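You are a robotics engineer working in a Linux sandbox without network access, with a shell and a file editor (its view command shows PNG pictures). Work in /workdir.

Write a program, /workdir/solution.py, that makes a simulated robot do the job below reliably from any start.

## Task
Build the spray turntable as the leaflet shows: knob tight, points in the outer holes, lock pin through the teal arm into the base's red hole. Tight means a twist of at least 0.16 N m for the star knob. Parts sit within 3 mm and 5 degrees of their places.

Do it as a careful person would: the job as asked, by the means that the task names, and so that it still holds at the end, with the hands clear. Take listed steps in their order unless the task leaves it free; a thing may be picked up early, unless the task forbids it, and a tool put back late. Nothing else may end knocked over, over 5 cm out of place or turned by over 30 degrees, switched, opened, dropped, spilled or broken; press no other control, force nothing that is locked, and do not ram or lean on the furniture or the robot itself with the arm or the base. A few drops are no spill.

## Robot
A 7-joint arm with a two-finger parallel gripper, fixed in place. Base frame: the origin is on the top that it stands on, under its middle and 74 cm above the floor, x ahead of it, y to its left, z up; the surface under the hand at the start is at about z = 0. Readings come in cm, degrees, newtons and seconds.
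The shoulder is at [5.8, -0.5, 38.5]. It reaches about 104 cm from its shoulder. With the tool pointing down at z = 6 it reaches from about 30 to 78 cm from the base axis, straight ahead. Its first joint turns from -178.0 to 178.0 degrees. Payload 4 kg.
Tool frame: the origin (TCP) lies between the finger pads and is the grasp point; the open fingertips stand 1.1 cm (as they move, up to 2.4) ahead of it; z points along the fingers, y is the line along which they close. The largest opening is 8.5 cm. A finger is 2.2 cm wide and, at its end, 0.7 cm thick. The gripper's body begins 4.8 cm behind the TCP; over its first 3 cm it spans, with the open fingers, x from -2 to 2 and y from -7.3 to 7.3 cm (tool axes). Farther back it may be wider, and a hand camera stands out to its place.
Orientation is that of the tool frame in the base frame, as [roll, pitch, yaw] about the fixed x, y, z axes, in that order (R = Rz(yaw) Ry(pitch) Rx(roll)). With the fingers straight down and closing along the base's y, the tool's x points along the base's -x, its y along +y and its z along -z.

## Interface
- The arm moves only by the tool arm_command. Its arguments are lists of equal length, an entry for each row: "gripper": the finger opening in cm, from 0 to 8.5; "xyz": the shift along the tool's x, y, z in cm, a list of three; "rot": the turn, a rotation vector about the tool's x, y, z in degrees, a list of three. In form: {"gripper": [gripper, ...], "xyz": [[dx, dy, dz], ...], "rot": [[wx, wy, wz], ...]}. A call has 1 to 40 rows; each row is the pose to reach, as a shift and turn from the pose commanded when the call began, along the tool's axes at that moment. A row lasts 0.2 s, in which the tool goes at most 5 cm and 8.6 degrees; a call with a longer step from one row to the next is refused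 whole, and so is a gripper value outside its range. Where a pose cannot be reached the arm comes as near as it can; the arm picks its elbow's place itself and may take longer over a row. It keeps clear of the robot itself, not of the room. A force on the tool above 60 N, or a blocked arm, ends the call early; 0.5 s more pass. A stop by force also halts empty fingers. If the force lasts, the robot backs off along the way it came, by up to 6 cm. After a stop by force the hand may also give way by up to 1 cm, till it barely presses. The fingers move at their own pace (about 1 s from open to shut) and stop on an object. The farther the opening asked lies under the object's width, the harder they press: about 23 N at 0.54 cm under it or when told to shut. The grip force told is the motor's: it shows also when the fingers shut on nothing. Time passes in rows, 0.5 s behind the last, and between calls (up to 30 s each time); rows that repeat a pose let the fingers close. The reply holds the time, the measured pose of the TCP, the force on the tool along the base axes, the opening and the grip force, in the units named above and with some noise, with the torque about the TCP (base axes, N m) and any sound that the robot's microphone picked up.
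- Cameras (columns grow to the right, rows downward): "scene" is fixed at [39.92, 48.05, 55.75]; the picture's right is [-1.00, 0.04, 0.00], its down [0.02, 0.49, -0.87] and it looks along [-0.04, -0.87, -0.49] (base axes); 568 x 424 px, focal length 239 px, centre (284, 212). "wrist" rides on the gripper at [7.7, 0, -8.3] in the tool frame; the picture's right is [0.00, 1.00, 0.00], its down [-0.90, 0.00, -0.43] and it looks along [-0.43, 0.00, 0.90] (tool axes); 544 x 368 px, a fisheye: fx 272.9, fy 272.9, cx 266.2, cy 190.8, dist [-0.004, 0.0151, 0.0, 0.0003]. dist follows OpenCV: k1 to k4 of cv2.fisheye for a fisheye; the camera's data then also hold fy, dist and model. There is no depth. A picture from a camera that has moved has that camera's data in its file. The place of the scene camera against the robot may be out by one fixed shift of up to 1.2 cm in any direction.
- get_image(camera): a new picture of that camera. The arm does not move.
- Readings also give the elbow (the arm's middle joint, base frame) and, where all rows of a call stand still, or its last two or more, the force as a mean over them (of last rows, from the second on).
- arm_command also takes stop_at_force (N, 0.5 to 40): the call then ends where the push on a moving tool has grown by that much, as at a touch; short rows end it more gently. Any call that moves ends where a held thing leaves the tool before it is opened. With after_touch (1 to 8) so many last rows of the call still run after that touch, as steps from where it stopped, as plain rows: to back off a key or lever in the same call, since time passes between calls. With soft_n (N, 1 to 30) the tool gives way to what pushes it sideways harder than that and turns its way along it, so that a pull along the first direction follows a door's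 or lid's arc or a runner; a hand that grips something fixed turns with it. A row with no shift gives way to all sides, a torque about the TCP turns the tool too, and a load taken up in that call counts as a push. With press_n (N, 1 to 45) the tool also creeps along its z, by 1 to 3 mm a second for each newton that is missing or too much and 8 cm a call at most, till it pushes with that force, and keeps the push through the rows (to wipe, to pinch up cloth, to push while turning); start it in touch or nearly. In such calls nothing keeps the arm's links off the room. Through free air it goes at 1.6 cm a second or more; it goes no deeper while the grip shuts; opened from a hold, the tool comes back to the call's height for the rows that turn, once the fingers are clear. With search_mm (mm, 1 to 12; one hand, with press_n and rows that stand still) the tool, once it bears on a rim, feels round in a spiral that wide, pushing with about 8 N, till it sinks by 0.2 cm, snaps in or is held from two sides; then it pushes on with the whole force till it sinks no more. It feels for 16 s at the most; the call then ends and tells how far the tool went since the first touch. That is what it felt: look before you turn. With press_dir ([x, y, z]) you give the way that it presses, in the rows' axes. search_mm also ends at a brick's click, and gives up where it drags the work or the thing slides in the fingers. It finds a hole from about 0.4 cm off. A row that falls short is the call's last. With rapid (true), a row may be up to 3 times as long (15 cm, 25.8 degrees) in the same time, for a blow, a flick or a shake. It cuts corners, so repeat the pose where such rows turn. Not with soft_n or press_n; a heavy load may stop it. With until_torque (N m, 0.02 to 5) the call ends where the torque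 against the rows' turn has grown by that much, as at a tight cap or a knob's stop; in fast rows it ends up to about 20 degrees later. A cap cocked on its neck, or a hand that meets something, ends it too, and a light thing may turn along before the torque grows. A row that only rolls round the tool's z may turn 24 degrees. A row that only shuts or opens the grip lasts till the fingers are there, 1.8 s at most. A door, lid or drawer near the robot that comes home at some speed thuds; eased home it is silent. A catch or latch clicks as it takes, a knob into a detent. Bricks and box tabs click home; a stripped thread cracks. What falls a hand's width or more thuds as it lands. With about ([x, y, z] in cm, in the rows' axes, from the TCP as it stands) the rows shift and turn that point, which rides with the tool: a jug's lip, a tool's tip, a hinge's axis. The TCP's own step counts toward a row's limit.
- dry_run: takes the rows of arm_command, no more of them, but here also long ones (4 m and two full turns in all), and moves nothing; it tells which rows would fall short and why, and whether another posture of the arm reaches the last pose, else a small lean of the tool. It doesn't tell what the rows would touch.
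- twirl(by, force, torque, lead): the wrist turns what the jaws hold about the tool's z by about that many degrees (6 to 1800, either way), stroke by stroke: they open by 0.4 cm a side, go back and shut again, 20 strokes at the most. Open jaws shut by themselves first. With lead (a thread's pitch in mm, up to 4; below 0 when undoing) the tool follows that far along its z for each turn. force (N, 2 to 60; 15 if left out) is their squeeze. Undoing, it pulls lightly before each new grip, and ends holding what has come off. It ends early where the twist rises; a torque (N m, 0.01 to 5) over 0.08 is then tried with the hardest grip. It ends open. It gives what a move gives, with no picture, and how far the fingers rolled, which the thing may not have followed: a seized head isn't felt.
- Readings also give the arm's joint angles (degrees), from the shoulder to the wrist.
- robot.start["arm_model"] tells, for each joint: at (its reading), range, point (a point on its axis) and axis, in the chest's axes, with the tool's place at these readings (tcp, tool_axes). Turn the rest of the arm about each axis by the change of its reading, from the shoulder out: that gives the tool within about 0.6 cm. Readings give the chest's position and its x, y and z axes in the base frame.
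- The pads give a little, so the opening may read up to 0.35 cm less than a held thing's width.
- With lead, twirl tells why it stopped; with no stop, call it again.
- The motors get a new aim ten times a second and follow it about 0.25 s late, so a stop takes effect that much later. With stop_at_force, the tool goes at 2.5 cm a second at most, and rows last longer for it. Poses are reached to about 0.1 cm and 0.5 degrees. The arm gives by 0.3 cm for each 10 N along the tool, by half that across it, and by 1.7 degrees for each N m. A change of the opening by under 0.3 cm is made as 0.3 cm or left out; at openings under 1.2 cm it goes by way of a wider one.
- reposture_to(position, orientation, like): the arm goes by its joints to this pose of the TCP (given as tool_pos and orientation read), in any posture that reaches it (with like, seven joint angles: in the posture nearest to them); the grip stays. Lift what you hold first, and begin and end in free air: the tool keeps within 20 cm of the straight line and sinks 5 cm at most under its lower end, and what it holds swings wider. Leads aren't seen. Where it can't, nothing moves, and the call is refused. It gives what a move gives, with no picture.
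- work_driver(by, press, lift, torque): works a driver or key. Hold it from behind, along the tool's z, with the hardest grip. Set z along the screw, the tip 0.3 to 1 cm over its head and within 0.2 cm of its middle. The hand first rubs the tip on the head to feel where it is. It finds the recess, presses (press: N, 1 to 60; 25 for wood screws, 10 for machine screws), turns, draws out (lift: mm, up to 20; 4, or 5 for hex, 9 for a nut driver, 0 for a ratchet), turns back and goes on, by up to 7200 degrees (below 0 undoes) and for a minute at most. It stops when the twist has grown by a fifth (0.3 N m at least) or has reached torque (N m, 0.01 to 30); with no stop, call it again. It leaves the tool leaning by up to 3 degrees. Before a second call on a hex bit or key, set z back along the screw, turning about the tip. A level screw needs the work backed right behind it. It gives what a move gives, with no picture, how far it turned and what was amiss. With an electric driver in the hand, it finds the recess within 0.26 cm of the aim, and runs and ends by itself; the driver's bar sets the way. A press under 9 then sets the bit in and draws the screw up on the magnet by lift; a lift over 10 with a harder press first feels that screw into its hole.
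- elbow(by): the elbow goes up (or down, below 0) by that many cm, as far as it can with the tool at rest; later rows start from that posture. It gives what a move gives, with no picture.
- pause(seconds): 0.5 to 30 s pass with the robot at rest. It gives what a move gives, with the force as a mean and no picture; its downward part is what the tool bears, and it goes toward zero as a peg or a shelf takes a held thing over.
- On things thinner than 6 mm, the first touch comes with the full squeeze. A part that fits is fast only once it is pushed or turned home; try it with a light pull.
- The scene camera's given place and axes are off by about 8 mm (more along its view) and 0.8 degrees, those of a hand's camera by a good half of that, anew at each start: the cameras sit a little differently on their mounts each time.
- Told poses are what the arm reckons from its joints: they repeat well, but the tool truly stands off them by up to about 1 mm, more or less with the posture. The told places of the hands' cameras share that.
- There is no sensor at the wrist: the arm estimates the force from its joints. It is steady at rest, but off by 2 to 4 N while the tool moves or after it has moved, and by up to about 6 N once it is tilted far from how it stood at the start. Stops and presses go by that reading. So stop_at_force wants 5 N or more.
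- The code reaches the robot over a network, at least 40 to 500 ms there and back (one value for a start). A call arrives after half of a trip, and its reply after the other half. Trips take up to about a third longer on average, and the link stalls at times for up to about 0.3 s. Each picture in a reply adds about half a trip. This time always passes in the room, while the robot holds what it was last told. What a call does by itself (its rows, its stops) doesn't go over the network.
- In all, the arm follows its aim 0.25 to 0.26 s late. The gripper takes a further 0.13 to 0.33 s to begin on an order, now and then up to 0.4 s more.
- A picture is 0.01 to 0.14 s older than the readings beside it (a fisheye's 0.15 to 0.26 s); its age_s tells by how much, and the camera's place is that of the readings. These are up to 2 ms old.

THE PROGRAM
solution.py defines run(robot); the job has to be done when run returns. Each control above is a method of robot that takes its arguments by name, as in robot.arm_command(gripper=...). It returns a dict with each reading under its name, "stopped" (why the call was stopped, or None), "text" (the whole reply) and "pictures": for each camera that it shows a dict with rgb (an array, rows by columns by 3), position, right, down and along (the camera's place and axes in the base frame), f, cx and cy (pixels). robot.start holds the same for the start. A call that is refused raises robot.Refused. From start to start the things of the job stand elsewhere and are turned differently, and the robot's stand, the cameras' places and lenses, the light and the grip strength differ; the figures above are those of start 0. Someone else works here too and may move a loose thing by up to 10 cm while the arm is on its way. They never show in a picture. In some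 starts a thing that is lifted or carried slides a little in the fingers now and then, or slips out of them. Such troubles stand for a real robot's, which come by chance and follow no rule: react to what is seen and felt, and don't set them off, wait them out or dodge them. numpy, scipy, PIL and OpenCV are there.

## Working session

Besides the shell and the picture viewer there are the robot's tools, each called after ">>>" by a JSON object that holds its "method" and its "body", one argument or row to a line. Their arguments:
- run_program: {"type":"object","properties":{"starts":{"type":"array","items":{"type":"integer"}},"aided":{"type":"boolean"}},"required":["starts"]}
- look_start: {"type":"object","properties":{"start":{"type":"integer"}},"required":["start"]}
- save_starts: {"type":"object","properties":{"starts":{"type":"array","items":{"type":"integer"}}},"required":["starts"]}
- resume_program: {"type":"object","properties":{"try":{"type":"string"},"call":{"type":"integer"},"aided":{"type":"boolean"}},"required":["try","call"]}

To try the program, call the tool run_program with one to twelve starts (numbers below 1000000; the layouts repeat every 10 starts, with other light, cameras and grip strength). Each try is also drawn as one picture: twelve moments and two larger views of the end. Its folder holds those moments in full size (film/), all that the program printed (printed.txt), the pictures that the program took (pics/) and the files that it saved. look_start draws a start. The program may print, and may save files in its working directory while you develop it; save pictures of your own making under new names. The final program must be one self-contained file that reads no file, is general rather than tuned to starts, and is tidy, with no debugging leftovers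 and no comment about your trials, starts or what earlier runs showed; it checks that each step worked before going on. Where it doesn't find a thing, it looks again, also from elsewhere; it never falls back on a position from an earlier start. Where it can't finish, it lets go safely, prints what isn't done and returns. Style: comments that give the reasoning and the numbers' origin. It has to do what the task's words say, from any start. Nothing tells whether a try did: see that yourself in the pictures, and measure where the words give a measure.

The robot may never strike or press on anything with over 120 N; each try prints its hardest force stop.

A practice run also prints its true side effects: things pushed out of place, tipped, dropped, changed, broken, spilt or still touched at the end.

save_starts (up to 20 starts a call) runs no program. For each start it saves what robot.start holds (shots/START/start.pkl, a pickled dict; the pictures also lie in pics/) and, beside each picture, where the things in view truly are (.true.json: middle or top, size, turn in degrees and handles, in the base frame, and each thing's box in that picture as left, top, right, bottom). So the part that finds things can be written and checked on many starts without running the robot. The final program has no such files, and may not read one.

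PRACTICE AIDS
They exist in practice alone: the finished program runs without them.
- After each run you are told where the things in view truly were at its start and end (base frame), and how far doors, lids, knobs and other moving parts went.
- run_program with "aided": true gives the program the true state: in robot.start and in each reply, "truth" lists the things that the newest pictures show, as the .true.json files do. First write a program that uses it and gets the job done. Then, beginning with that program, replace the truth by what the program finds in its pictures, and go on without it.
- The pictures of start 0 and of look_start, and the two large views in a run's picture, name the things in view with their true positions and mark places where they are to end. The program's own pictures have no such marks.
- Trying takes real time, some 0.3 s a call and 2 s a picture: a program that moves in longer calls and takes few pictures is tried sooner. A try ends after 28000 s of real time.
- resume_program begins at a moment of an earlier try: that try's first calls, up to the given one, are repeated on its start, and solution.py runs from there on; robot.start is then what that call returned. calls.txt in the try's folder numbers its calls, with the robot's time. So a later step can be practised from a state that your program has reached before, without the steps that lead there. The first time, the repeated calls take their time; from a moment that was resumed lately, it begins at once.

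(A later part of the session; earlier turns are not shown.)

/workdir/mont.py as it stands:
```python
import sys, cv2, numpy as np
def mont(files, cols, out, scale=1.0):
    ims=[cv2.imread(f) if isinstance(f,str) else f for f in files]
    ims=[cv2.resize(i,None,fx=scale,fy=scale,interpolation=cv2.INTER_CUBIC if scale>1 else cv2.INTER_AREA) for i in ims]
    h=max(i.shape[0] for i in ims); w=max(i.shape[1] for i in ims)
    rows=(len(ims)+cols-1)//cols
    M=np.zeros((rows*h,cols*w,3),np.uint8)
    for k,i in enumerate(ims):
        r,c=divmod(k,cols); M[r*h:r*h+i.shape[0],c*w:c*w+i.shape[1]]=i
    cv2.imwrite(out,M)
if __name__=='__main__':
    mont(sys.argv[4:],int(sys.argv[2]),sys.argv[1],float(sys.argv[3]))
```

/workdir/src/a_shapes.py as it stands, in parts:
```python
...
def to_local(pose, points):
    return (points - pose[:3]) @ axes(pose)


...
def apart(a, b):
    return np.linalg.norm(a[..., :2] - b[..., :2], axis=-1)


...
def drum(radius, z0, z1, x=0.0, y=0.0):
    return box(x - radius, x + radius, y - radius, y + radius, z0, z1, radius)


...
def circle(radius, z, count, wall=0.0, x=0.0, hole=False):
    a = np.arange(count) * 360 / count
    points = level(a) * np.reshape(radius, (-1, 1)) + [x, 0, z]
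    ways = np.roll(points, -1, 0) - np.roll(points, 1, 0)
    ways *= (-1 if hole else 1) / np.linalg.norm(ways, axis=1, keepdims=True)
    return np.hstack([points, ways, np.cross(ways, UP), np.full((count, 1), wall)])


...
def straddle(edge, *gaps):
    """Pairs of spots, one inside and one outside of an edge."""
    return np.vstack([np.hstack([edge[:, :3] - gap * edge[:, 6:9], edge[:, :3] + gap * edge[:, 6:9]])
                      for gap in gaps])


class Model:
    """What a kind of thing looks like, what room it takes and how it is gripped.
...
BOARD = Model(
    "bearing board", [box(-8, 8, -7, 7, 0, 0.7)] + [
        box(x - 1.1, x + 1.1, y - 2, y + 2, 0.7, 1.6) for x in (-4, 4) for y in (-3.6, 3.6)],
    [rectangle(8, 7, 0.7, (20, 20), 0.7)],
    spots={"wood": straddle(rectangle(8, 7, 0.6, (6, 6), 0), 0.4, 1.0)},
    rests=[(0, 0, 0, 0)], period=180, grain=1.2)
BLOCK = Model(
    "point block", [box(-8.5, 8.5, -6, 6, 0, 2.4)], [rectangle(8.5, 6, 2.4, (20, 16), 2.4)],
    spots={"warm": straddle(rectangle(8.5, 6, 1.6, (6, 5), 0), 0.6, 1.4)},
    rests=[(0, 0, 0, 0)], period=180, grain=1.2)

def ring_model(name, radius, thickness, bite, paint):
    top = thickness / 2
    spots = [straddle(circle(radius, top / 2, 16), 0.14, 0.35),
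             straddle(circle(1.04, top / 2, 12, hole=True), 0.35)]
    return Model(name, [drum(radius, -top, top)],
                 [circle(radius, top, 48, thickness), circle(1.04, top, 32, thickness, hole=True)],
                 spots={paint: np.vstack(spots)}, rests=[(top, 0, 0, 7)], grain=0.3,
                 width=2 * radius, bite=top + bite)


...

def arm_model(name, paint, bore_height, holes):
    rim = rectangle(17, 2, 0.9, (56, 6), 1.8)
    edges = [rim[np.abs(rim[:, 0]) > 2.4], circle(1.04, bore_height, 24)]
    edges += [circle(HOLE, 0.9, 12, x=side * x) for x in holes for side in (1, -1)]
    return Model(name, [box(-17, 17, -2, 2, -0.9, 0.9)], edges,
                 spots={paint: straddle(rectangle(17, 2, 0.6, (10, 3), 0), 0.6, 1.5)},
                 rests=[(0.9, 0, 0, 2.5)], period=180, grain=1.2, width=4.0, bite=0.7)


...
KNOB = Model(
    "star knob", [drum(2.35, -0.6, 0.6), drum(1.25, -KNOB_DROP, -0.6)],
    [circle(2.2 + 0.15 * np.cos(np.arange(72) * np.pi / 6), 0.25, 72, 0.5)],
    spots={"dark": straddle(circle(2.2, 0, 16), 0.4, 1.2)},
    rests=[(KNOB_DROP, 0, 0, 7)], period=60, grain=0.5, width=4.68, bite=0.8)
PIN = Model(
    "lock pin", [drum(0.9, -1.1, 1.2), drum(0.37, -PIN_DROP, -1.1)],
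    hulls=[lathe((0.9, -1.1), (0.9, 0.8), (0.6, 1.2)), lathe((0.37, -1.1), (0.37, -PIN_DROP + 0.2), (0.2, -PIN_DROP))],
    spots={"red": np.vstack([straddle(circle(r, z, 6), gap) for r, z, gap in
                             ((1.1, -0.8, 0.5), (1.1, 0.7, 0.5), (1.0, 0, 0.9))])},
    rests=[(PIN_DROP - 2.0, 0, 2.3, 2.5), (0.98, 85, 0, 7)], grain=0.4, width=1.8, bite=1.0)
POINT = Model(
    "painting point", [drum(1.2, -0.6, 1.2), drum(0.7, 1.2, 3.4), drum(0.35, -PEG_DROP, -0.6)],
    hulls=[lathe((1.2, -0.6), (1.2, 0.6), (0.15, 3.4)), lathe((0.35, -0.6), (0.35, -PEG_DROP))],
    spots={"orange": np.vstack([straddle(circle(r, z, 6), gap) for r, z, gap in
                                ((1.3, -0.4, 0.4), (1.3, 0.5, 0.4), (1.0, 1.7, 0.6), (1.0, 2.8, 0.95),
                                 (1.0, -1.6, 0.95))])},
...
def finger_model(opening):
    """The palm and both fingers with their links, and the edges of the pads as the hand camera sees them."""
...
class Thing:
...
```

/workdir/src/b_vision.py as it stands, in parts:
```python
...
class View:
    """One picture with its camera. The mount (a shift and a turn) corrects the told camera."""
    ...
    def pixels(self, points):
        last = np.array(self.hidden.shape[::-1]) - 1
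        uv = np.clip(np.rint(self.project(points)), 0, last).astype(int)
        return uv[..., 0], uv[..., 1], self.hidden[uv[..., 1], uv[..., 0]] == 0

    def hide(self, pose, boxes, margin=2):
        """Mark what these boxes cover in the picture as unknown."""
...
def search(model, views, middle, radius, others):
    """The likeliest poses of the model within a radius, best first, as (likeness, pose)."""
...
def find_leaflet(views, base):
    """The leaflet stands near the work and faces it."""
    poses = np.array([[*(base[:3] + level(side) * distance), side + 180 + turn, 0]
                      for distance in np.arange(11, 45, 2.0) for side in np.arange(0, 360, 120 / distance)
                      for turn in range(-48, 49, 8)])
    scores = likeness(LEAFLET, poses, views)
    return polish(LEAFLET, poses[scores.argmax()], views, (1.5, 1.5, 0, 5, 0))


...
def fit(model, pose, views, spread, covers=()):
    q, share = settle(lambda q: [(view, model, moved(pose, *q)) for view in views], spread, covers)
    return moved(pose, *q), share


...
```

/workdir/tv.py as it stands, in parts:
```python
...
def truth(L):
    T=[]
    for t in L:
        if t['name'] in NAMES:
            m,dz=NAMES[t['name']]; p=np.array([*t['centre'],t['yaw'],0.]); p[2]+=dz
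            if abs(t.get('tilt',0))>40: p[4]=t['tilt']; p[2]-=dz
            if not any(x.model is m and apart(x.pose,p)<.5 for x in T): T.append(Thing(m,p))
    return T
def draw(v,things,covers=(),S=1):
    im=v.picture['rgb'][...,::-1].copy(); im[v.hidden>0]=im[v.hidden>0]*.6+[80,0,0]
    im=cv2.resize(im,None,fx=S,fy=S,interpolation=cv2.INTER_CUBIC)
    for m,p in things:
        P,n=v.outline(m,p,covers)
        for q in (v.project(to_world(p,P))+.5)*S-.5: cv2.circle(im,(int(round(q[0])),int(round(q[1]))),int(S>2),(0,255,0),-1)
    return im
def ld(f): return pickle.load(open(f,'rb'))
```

View /workdir/v/a.png

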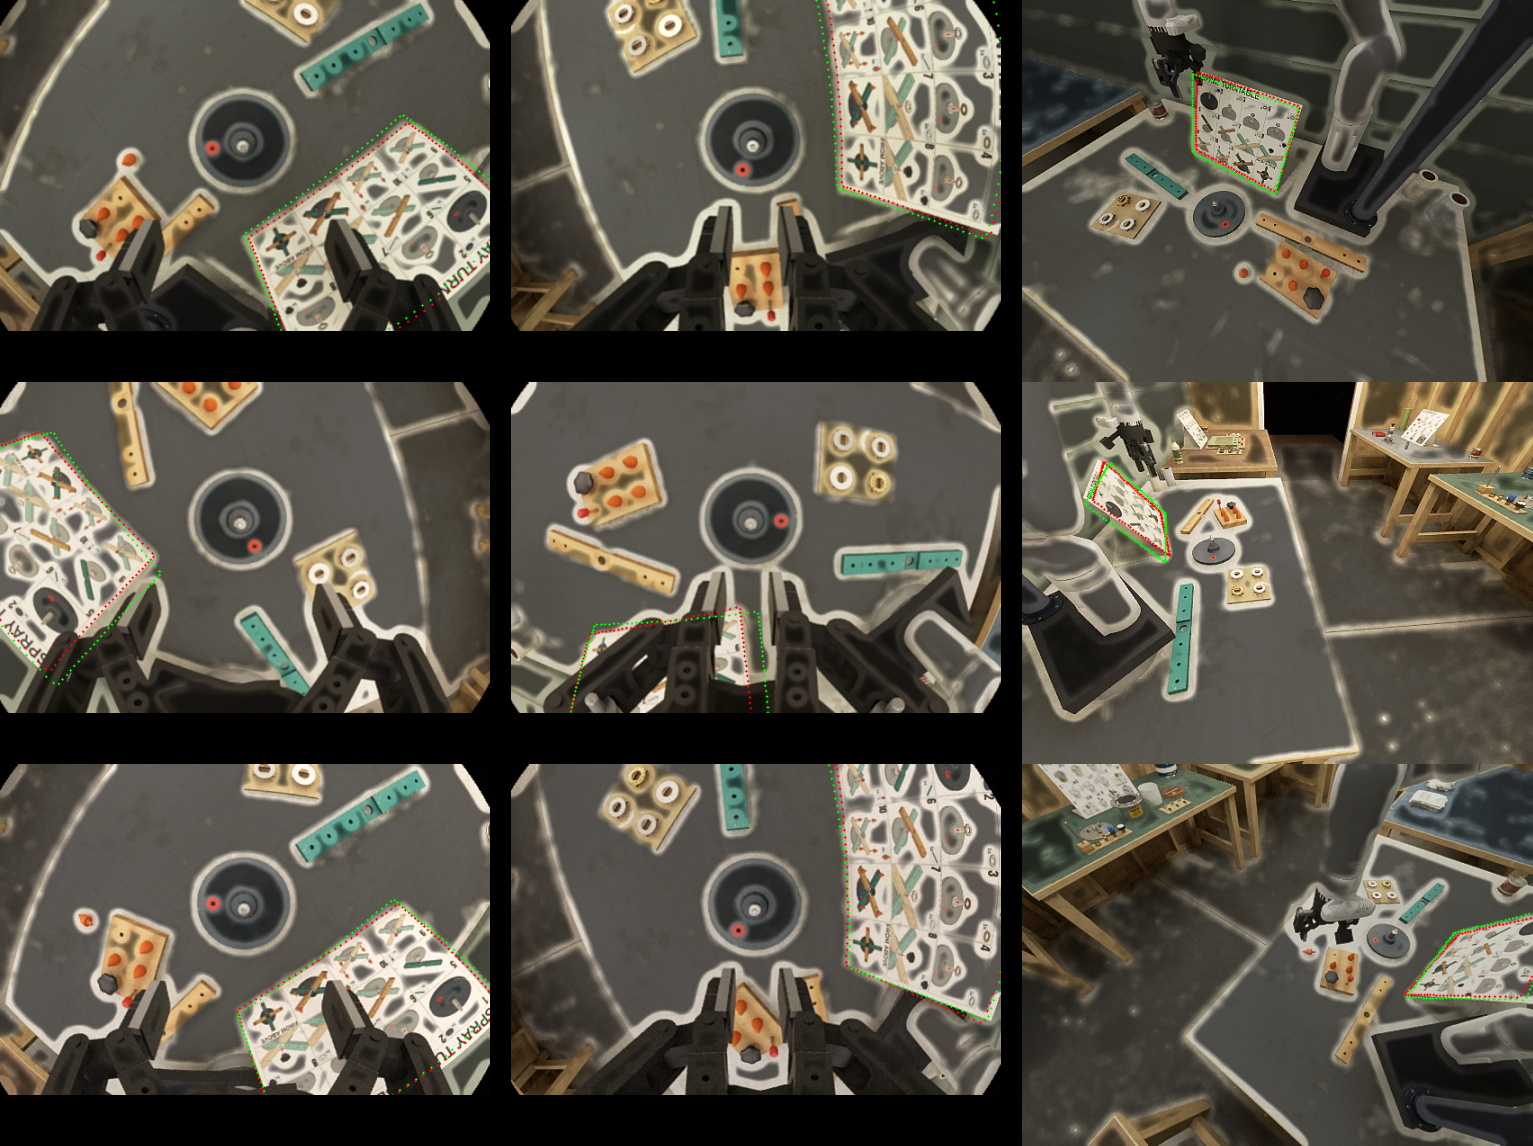

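```bash
cd /workdir && sed -i 's/for turn in range(-48, 49, 8)\])/for turn in range(-72, 73, 8)])/' src/b_vision.py && cat > t14.py <<'E'
exec(open('tv.py').read())
M=ld('v/mounts.pkl'); ims=[]
for s in range(20,30):
    D=f'runs/009_start{s}/'; st=ld(D+'000_start.pkl'); R=[ld(f) for f in sorted(glob.glob(D+'00[123]*.pkl'))]
    TT=st['truth']+sum([ld(f)['truth'] for f in glob.glob(D+'00*.pkl')],[]); T=truth(TT); B=[t for t in T if t.model is BASE][0]
    V=[View(r['pictures']['wrist'],M[s]) for r in R]
    for v,r in zip(V,R): v.hide(v.hand,finger_model(r['state']['opening']).boxes); v.hide(np.zeros(5),STAND.boxes[1:])
    sc,lp=find_leaflet(V,B.pose); K=[Thing(STAND,np.zeros(5)),Thing(LEAFLET,lp),B]
    for v in V: v.hide(lp,LEAFLET.boxes[:-1],0)
    t0=time.time(); out=[]
    for m in (BOARD,BLOCK,TEAL,WOOD,KNOB,PIN,POINT,POINT,POINT,POINT,CAGE,NYLON,RACE,RACE):
        ring=m in (CAGE,NYLON,RACE)
        F=search(m,V,K[3].pose if ring else B.pose,9 if ring else 65,K)
        if not F: out.append(m.name[-5:]+' NONE'); continue
        sc,p=F[0]; p,sh=fit(m,p,V,(.5,.5,0,5*bool(m.period or p[4]),0)); K.append(Thing(m,p))
        c=[t for t in T if t.model is m]; t=min(c,key=lambda t:apart(t.pose,p)) if c else None
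        e=apart(t.pose,p) if t else -1; ea=(p[3]-t.pose[3]+m.period/2)%m.period-m.period/2 if m.period and t else 0
        out.append(f"{m.name[-5:]} {sc:.2f}/{F[1][0] if len(F)>1 else 0:.2f} s{sh:.2f} e{e:.2f}"+(f' a{ea:.1f}' if m.period else '')+(f' dz{p[2]-t.pose[2]:.1f} t{p[4]:.0f}' if t and abs(p[2]-t.pose[2])>.15 else ''))
    print(s,round(time.time()-t0,1),' | '.join(out))
E
python3 t14.py
```

```text
20 3.5 board 0.94/0.67 s1.00 e0.09 a-0.7 | block 0.89/0.55 s0.91 e0.08 a-0.1 | l arm 1.00/0.73 s1.00 e0.14 a0.1 | n arm 0.93/0.74 s1.00 e0.11 a-0.4 |  knob 1.00/0.88 s0.74 e0.28 a-25.7 | k pin 0.90/0.76 s0.82 e0.17 | point 0.87/0.86 s1.00 e0.03 | point 0.86/0.86 s0.96 e0.10 | point 0.86/0.85 s0.97 e0.06 | point 0.85/0.72 s0.96 e0.10 |  cage 0.99/0.99 s0.97 e7.17 | asher 1.00/0.81 s1.00 e0.14 |  race 0.98/0.86 s0.89 e0.20 |  race 0.86/0.78 s0.69 e7.12
21 3.3 board 0.95/0.59 s0.94 e0.05 a-0.2 | block 0.80/0.62 s0.90 e0.10 a0.4 | l arm 1.00/0.68 s1.00 e0.06 a-0.4 | n arm 1.00/0.68 s0.99 e0.16 a-0.1 |  knob 0.99/0.88 s0.86 e0.14 a-27.1 | k pin 0.85/0.72 s0.80 e0.22 | point 0.83/0.81 s0.94 e0.04 | point 0.81/0.81 s1.00 e0.09 | point 0.81/0.80 s0.93 e0.48 dz0.7 t111 | point 0.80/0.78 s0.92 e0.52 dz0.7 t111 |  cage 1.00/0.97 s0.95 e7.31 | asher 1.00/0.83 s1.00 e0.14 |  race 0.98/0.82 s0.85 e0.20 |  race 0.82/0.82 s0.62 e7.61
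22 3.2 board 0.84/0.68 s0.97 e0.24 a0.6 | block 0.88/0.75 s0.88 e0.09 a0.2 | l arm 1.00/0.58 s1.00 e0.22 a0.7 | n arm 1.00/0.70 s1.00 e0.07 a-0.1 |  knob 1.00/0.48 s0.83 e0.24 a28.5 | k pin 0.94/0.67 s0.85 e0.05 | point 0.94/0.89 s1.00 e0.07 | point 0.89/0.89 s0.99 e0.06 | point 0.89/0.85 s0.97 e0.09 | point 0.85/0.66 s0.98 e0.04 |  cage 0.98/0.98 s0.90 e7.60 | asher 1.00/0.87 s0.97 e0.25 |  race 0.98/0.80 s0.86 e0.35 |  race 0.80/0.74 s0.72 e7.86
23 3.3 board 0.92/0.58 s0.94 e0.15 a-0.1 | block 0.84/0.64 s0.91 e0.09 a-0.1 | l arm 1.00/0.65 s1.00 e0.12 a0.2 | n arm 0.99/0.73 s1.00 e0.15 a0.5 |  knob 0.99/0.88 s0.77 e0.08 a26.5 | k pin 0.86/0.72 s0.76 e0.34 | point 0.83/0.82 s0.94 e0.61 dz0.7 t111 | point 0.82/0.81 s0.88 e0.61 dz0.7 t111 | point 0.80/0.78 s0.83 e0.59 dz0.7 t111 | point 0.78/0.76 s0.88 e0.59 dz0.7 t111 |  cage 0.99/0.99 s0.95 e10.70 | asher 1.00/0.95 s1.00 e0.27 |  race 1.00/0.86 s1.00 e0.26 |  race 0.86/0.85 s0.59 e7.01
24 3.0 board 0.90/0.68 s0.96 e0.10 a0.4 | block 0.85/0.55 s0.81 e0.05 a0.5 | l arm 1.00/0.64 s1.00 e0.06 a0.4 | n arm 0.98/0.70 s1.00 e0.18 a0.2 |  knob 1.00/0.82 s0.85 e0.10 a-27.7 | k pin 0.90/0.89 s0.81 e0.18 | point 0.91/0.89 s0.99 e0.13 | point 0.89/0.85 s0.96 e0.13 | point 0.85/0.84 s0.98 e0.15 | point 0.84/0.70 s1.00 e0.24 |  cage 0.99/0.96 s0.96 e7.26 | asher 1.00/0.80 s1.00 e0.06 |  race 0.95/0.78 s0.85 e0.11 |  race 0.78/0.74 s0.68 e7.70
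25 3.1 board 0.91/0.55 s0.94 e0.01 a-0.1 | block 0.81/0.57 s0.88 e0.05 a0.0 | l arm 1.00/0.69 s0.99 e0.03 a0.5 | n arm 1.00/0.62 s1.00 e0.10 a0.1 |  knob 0.98/0.81 s0.67 e0.12 a8.4 | k pin 0.88/0.75 s0.78 e0.13 | point 0.84/0.84 s0.94 e0.49 dz0.7 t111 | point 0.84/0.83 s0.89 e0.56 dz0.7 t111 | point 0.83/0.83 s0.98 e0.54 dz0.7 t111 | point 0.78/0.53 s0.83 e1.01 dz-0.8 t111 |  cage 1.00/1.00 s0.96 e7.25 | asher 1.00/0.89 s0.99 e0.09 |  race 0.99/0.86 s0.88 e0.21 |  race 0.86/0.77 s0.55 e7.68
26 3.0 board 0.93/0.59 s0.96 e0.20 a-0.6 | block 0.82/0.59 s0.94 e0.07 a-0.2 | l arm 1.00/0.68 s0.99 e0.04 a0.1 | n arm 1.00/0.71 s0.99 e0.12 a0.1 |  knob 1.00/0.93 s0.81 e0.06 a-28.8 | k pin 0.86/0.72 s0.83 e0.12 | point 0.86/0.85 s1.00 e0.01 | point 0.85/0.84 s0.99 e0.05 | point 0.84/0.82 s0.87 e0.05 | point 0.82/0.81 s0.98 e0.08 |  cage 0.96/0.95 s0.91 e7.27 | asher 1.00/0.76 s1.00 e0.06 |  race 0.96/0.77 s0.79 e0.14 |  race 0.77/0.65 s0.52 e7.76
27 3.1 board 0.93/0.63 s0.99 e0.04 a0.2 | block 0.77/0.64 s0.89 e0.07 a-0.0 | l arm 1.00/0.65 s1.00 e0.10 a0.1 | n arm 1.00/0.68 s1.00 e0.12 a0.4 |  knob 1.00/0.87 s0.81 e0.11 a26.6 | k pin 0.90/0.75 s0.85 e0.13 | point 0.84/0.84 s0.98 e0.10 | point 0.84/0.84 s1.00 e0.13 | point 0.84/0.82 s1.00 e0.08 | point 0.82/0.54 s1.00 e0.63 dz0.2 t111 |  cage 1.00/0.99 s0.94 e7.21 | asher 1.00/0.84 s0.97 e0.22 |  race 0.99/0.90 s0.92 e0.26 |  race 0.90/0.88 s0.67 e7.08
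28 3.0 board 0.92/0.63 s0.97 e0.08 a-0.1 | block 0.86/0.60 s0.84 e0.30 a-0.0 | l arm 1.00/0.71 s1.00 e0.03 a0.1 | n arm 1.00/0.71 s1.00 e0.04 a-0.4 |  knob 1.00/0.70 s0.75 e0.11 a-24.9 | k pin 0.90/0.81 s0.77 e0.25 | point 0.90/0.86 s0.98 e0.12 | point 0.86/0.85 s1.00 e0.14 | point 0.85/0.84 s0.98 e0.13 | point 0.84/0.82 s0.88 e0.49 dz0.7 t111 |  cage 1.00/1.00 s0.96 e10.67 | asher 1.00/0.98 s1.00 e0.21 |  race 0.99/0.84 s1.00 e0.24 |  race 0.84/0.84 s0.95 e7.37
29 3.1 board 0.94/0.71 s0.98 e0.05 a0.3 | block 0.92/0.57 s0.61 e0.89 a-0.1 | l arm 1.00/0.67 s1.00 e0.01 a0.1 | n arm 0.99/0.82 s1.00 e0.08 a-0.0 |  knob 1.00/0.89 s0.80 e0.12 a-22.9 | k pin 0.89/0.89 s0.83 e0.22 | point 0.84/0.83 s0.96 e0.08 | point 0.83/0.83 s1.00 e0.49 dz0.7 t111 | point 0.81/0.79 s0.98 e0.51 dz0.7 t111 | point 0.79/0.77 s1.00 e0.06 |  cage 0.98/0.96 s0.93 e10.75 | asher 1.00/0.84 s1.00 e0.06 |  race 0.97/0.89 s0.88 e0.17 |  race 0.89/0.77 s0.69 e7.08
```

```bash
cd /workdir && python3 - <<'E'
s=open('src/a_shapes.py').read()
a=s.index("def ring_model"); b=s.index("def arm_model")
s=s[:a]+'''def ring_model(name, radius, thickness, bite, **paints):
    top = thickness / 2
    spots = [straddle(circle(radius, top / 2, 16), 0.14, 0.35),
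             straddle(circle(1.04, top / 2, 12, hole=True), 0.35)]
    return Model(name, [drum(radius, -top, top)],
                 [circle(radius, top, 48, thickness), circle(1.04, top, 32, thickness, hole=True)],
                 spots={"contrast": np.vstack(spots), **paints}, rests=[(top, 0, 0, 7)], grain=0.3,
                 width=2 * radius, bite=top + bite)


# The rails leave 0.9 cm under a ring, so the fingertips can reach 0.6 cm below it. The washer
# is set down on the cross, where they can't: it is gripped less deep.
RACE = ring_model("bearing race", 1.98, 0.4, 0.6, bare=straddle(circle(2.3, 0, 11), 0.7))
CAGE = ring_model("roller cage", 1.94, 0.5, 0.6, gold=straddle(circle(2.3, 0, 23), 0.6))
NYLON = ring_model("nylon washer", 2.2, 0.4, 0.25, bare=straddle(circle(2.3, 0, 11), 0.7))


'''+s[b:]
s=s.replace("bare=straddle(circle(2.3, 0, 11), 0.7))",")").replace("0.6, )","0.6)").replace("0.25, )","0.25)")
open('src/a_shapes.py','w').write(s)
E
cat > t15.py <<'E'
exec(open('tv.py').read())
M=ld('v/mounts.pkl'); ims=[]
import collections; E=collections.defaultdict(list)
for s in range(20,30):
    D=f'runs/009_start{s}/'; T=truth(sum([ld(f)['truth'] for f in glob.glob(D+'00*.pkl')],[]))
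    H=[t for t in T if t.model in (BOARD,BLOCK)]
    for f,ms in (('004',(RACE,NYLON,CAGE)),('005',(RACE,NYLON,CAGE)),('006',(KNOB,PIN,POINT)),('007',(POINT,KNOB,PIN))):
        r=ld(glob.glob(D+f+'*.pkl')[0]); v=View(r['pictures']['wrist'],M[s]); v.hide(v.hand,finger_model(r['state']['opening']).boxes); dr=[]
        for t in T:
            if t.model not in ms or not v.pixels(t.pose[None,:3])[2][0] or apart(t.pose,v.place)>14: continue
            out=[]
            for m in (ms if f<'006' else [t.model]):
                for sc,p in search(m,[v],t.pose,1.5,H)[:4]:
                    p,sh=fit(m,p,[v],(.5,.5,0,8*bool(m.period or p[4]),0),H if m is PIN else ()); out.append((sc+sh,sc,sh,m,p))
            out.sort(key=lambda o:-o[0])
            if not out: print(s,f,t.model.name,'none'); continue
            _,sc,sh,m,p=out[0]; dr.append((m,p)); e=to_local(v.hand*[1,1,1,1,0],p[:3])-to_local(v.hand*[1,1,1,1,0],t.pose[:3])
            alt=[o for o in out if o[3] is not m or abs(o[4][2]-p[2])>.1]
            mg=out[0][0]-alt[0][0] if alt else 1
            if m is not t.model or abs(e[2])>.15 or mg<.12 or np.linalg.norm(e)>.25: print(s,f,t.model.name,'->',m.name,round(sc,2),round(sh,2),e,p[4],'margin',round(mg,2))
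            else: E[m.name].append([*e[:2],sc,sh,mg])
        if s in (21,27) : ims.append(draw(v,dr,S=3)[300:1000,450:1250])
for k,a in E.items(): a=np.array(a); print(k,len(a),'mean',a.mean(0),'sd',a.std(0)[:2],'min',a.min(0)[2:])
mont(ims,4,'v/a.png',.55)
E
python3 t15.py; python3 t14.py | cut -d'|' -f11- 
```

```text
20 004 roller cage -> bearing race 0.96 0.78 [-0.06 -0.03 -0.1 ] 2.2510686763991038e-09 margin 0.04
20 005 roller cage -> bearing race 0.92 0.85 [-0.02 -0.07 -0.1 ] -1.3041035618732076e-09 margin 0.11
21 005 bearing race -> bearing race 1.0 0.55 [ 0.15 -0.04 -0.  ] 2.284561825630682e-09 margin 0.09
21 005 roller cage -> bearing race 0.94 0.66 [ 0.1  -0.06 -0.1 ] 2.857588105007057e-09 margin 0.01
21 006 painting point -> painting point 0.76 0.68 [0.55 0.31 0.73] 110.99999999715845 margin 0.25
22 006 star knob -> star knob 1.0 0.29 [ 0.17 -0.2   0.  ] -3.705225327122301e-09 margin 1
23 005 roller cage -> bearing race 0.92 0.78 [ 0.11 -0.01 -0.1 ] -8.496798201985045e-11 margin 0.01
25 005 bearing race -> bearing race 1.0 0.49 [ 0.1   0.06 -0.  ] 1.0592638130495894e-09 margin 0.0
25 005 roller cage -> bearing race 0.91 0.69 [ 0.02  0.02 -0.1 ] 2.9201136086919685e-09 margin 0.19
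25 006 painting point -> painting point 0.8 0.58 [0.36 0.3  0.73] 111.00000000445121 margin 0.19
26 005 roller cage -> bearing race 0.95 0.68 [ 0.04 -0.1  -0.1 ] 1.192502736469607e-09 margin 0.1
27 004 roller cage -> nylon washer 0.94 0.58 [-0.28  0.09 -0.1 ] -3.946164813939424e-10 margin 0.02
27 005 roller cage -> bearing race 0.94 0.82 [ 0.11 -0.01 -0.1 ] 6.220880840887469e-10 margin 0.09
27 006 painting point -> painting point 0.75 0.58 [-0.56  0.44  1.  ] 9.094484491980955e-10 margin 0.12
27 007 painting point -> painting point 0.77 1.0 [-0.52 -0.27  0.23] 110.99999999819505 margin 0.61
29 004 roller cage -> bearing race 0.89 0.78 [ 0.    0.02 -0.1 ] 4.500170526897802e-09 margin 0.16
29 005 roller cage -> bearing race 0.97 0.65 [-0.06  0.01 -0.1 ] 1.0602652844690111e-09 margin 0.1
bearing race 34 mean [ 0.   -0.01  0.98  0.72  0.28] sd [0.09 0.05] min [0.92 0.56 0.14]
nylon washer 11 mean [ 0.05 -0.    1.    0.8   0.67] sd [0.05 0.04] min [1.   0.73 0.54]
painting point 37 mean [ 0.02 -0.01  0.84  0.95  0.52] sd [0.05 0.04] min [0.75 0.83 0.26]
star knob 15 mean [0.02 0.02 0.99 0.59 1.  ] sd [0.07 0.06] min [0.95 0.49 1.  ]
lock pin 8 mean [ 0.07 -0.02  0.9   0.78  1.  ] sd [0.09 0.06] min [0.88 0.67 1.  ]
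roller cage 1 mean [-0.06 -0.08  0.83  0.8   0.15] sd [0. 0.] min [0.83 0.8  0.15]
  cage 0.65/0.65 s0.97 e7.17 | asher 1.00/0.81 s1.00 e0.14 |  race 0.98/0.86 s0.89 e0.20 |  race 0.86/0.78 s0.69 e7.12
  cage 0.69/0.67 s0.64 e0.63 | asher 1.00/0.92 s1.00 e0.14 |  race 1.00/0.98 s0.91 e0.17 |  race 0.98/0.79 s0.85 e0.20
  cage 0.65/0.64 s0.89 e7.60 | asher 1.00/0.87 s0.97 e0.25 |  race 0.98/0.80 s0.86 e0.35 |  race 0.80/0.74 s0.72 e7.86
  cage 0.65/0.65 s0.95 e10.70 | asher 1.00/0.95 s1.00 e0.27 |  race 1.00/0.86 s1.00 e0.26 |  race 0.86/0.85 s0.59 e7.01
  cage 0.66/0.63 s0.96 e7.26 | asher 1.00/0.80 s1.00 e0.06 |  race 0.95/0.78 s0.85 e0.11 |  race 0.78/0.74 s0.68 e7.70
  cage 0.67/0.66 s0.57 e0.77 | asher 1.00/0.95 s0.99 e0.09 |  race 1.00/0.99 s0.97 e0.19 |  race 0.99/0.81 s0.88 e0.21
  cage 0.63/0.63 s0.91 e7.27 | asher 1.00/0.76 s1.00 e0.06 |  race 0.96/0.77 s0.79 e0.14 |  race 0.77/0.65 s0.52 e7.76
  cage 0.66/0.66 s0.78 e0.34 | asher 1.00/0.90 s0.97 e0.22 |  race 1.00/0.99 s0.95 e0.28 |  race 0.99/0.77 s0.92 e0.26
  cage 0.66/0.65 s0.96 e10.67 | asher 1.00/0.98 s1.00 e0.21 |  race 0.99/0.84 s1.00 e0.24 |  race 0.84/0.84 s0.95 e7.37
  cage 0.66/0.64 s0.64 e0.90 | asher 1.00/0.87 s1.00 e0.06 |  race 0.99/0.97 s0.85 e0.13 |  race 0.97/0.77 s0.88 e0.17
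```

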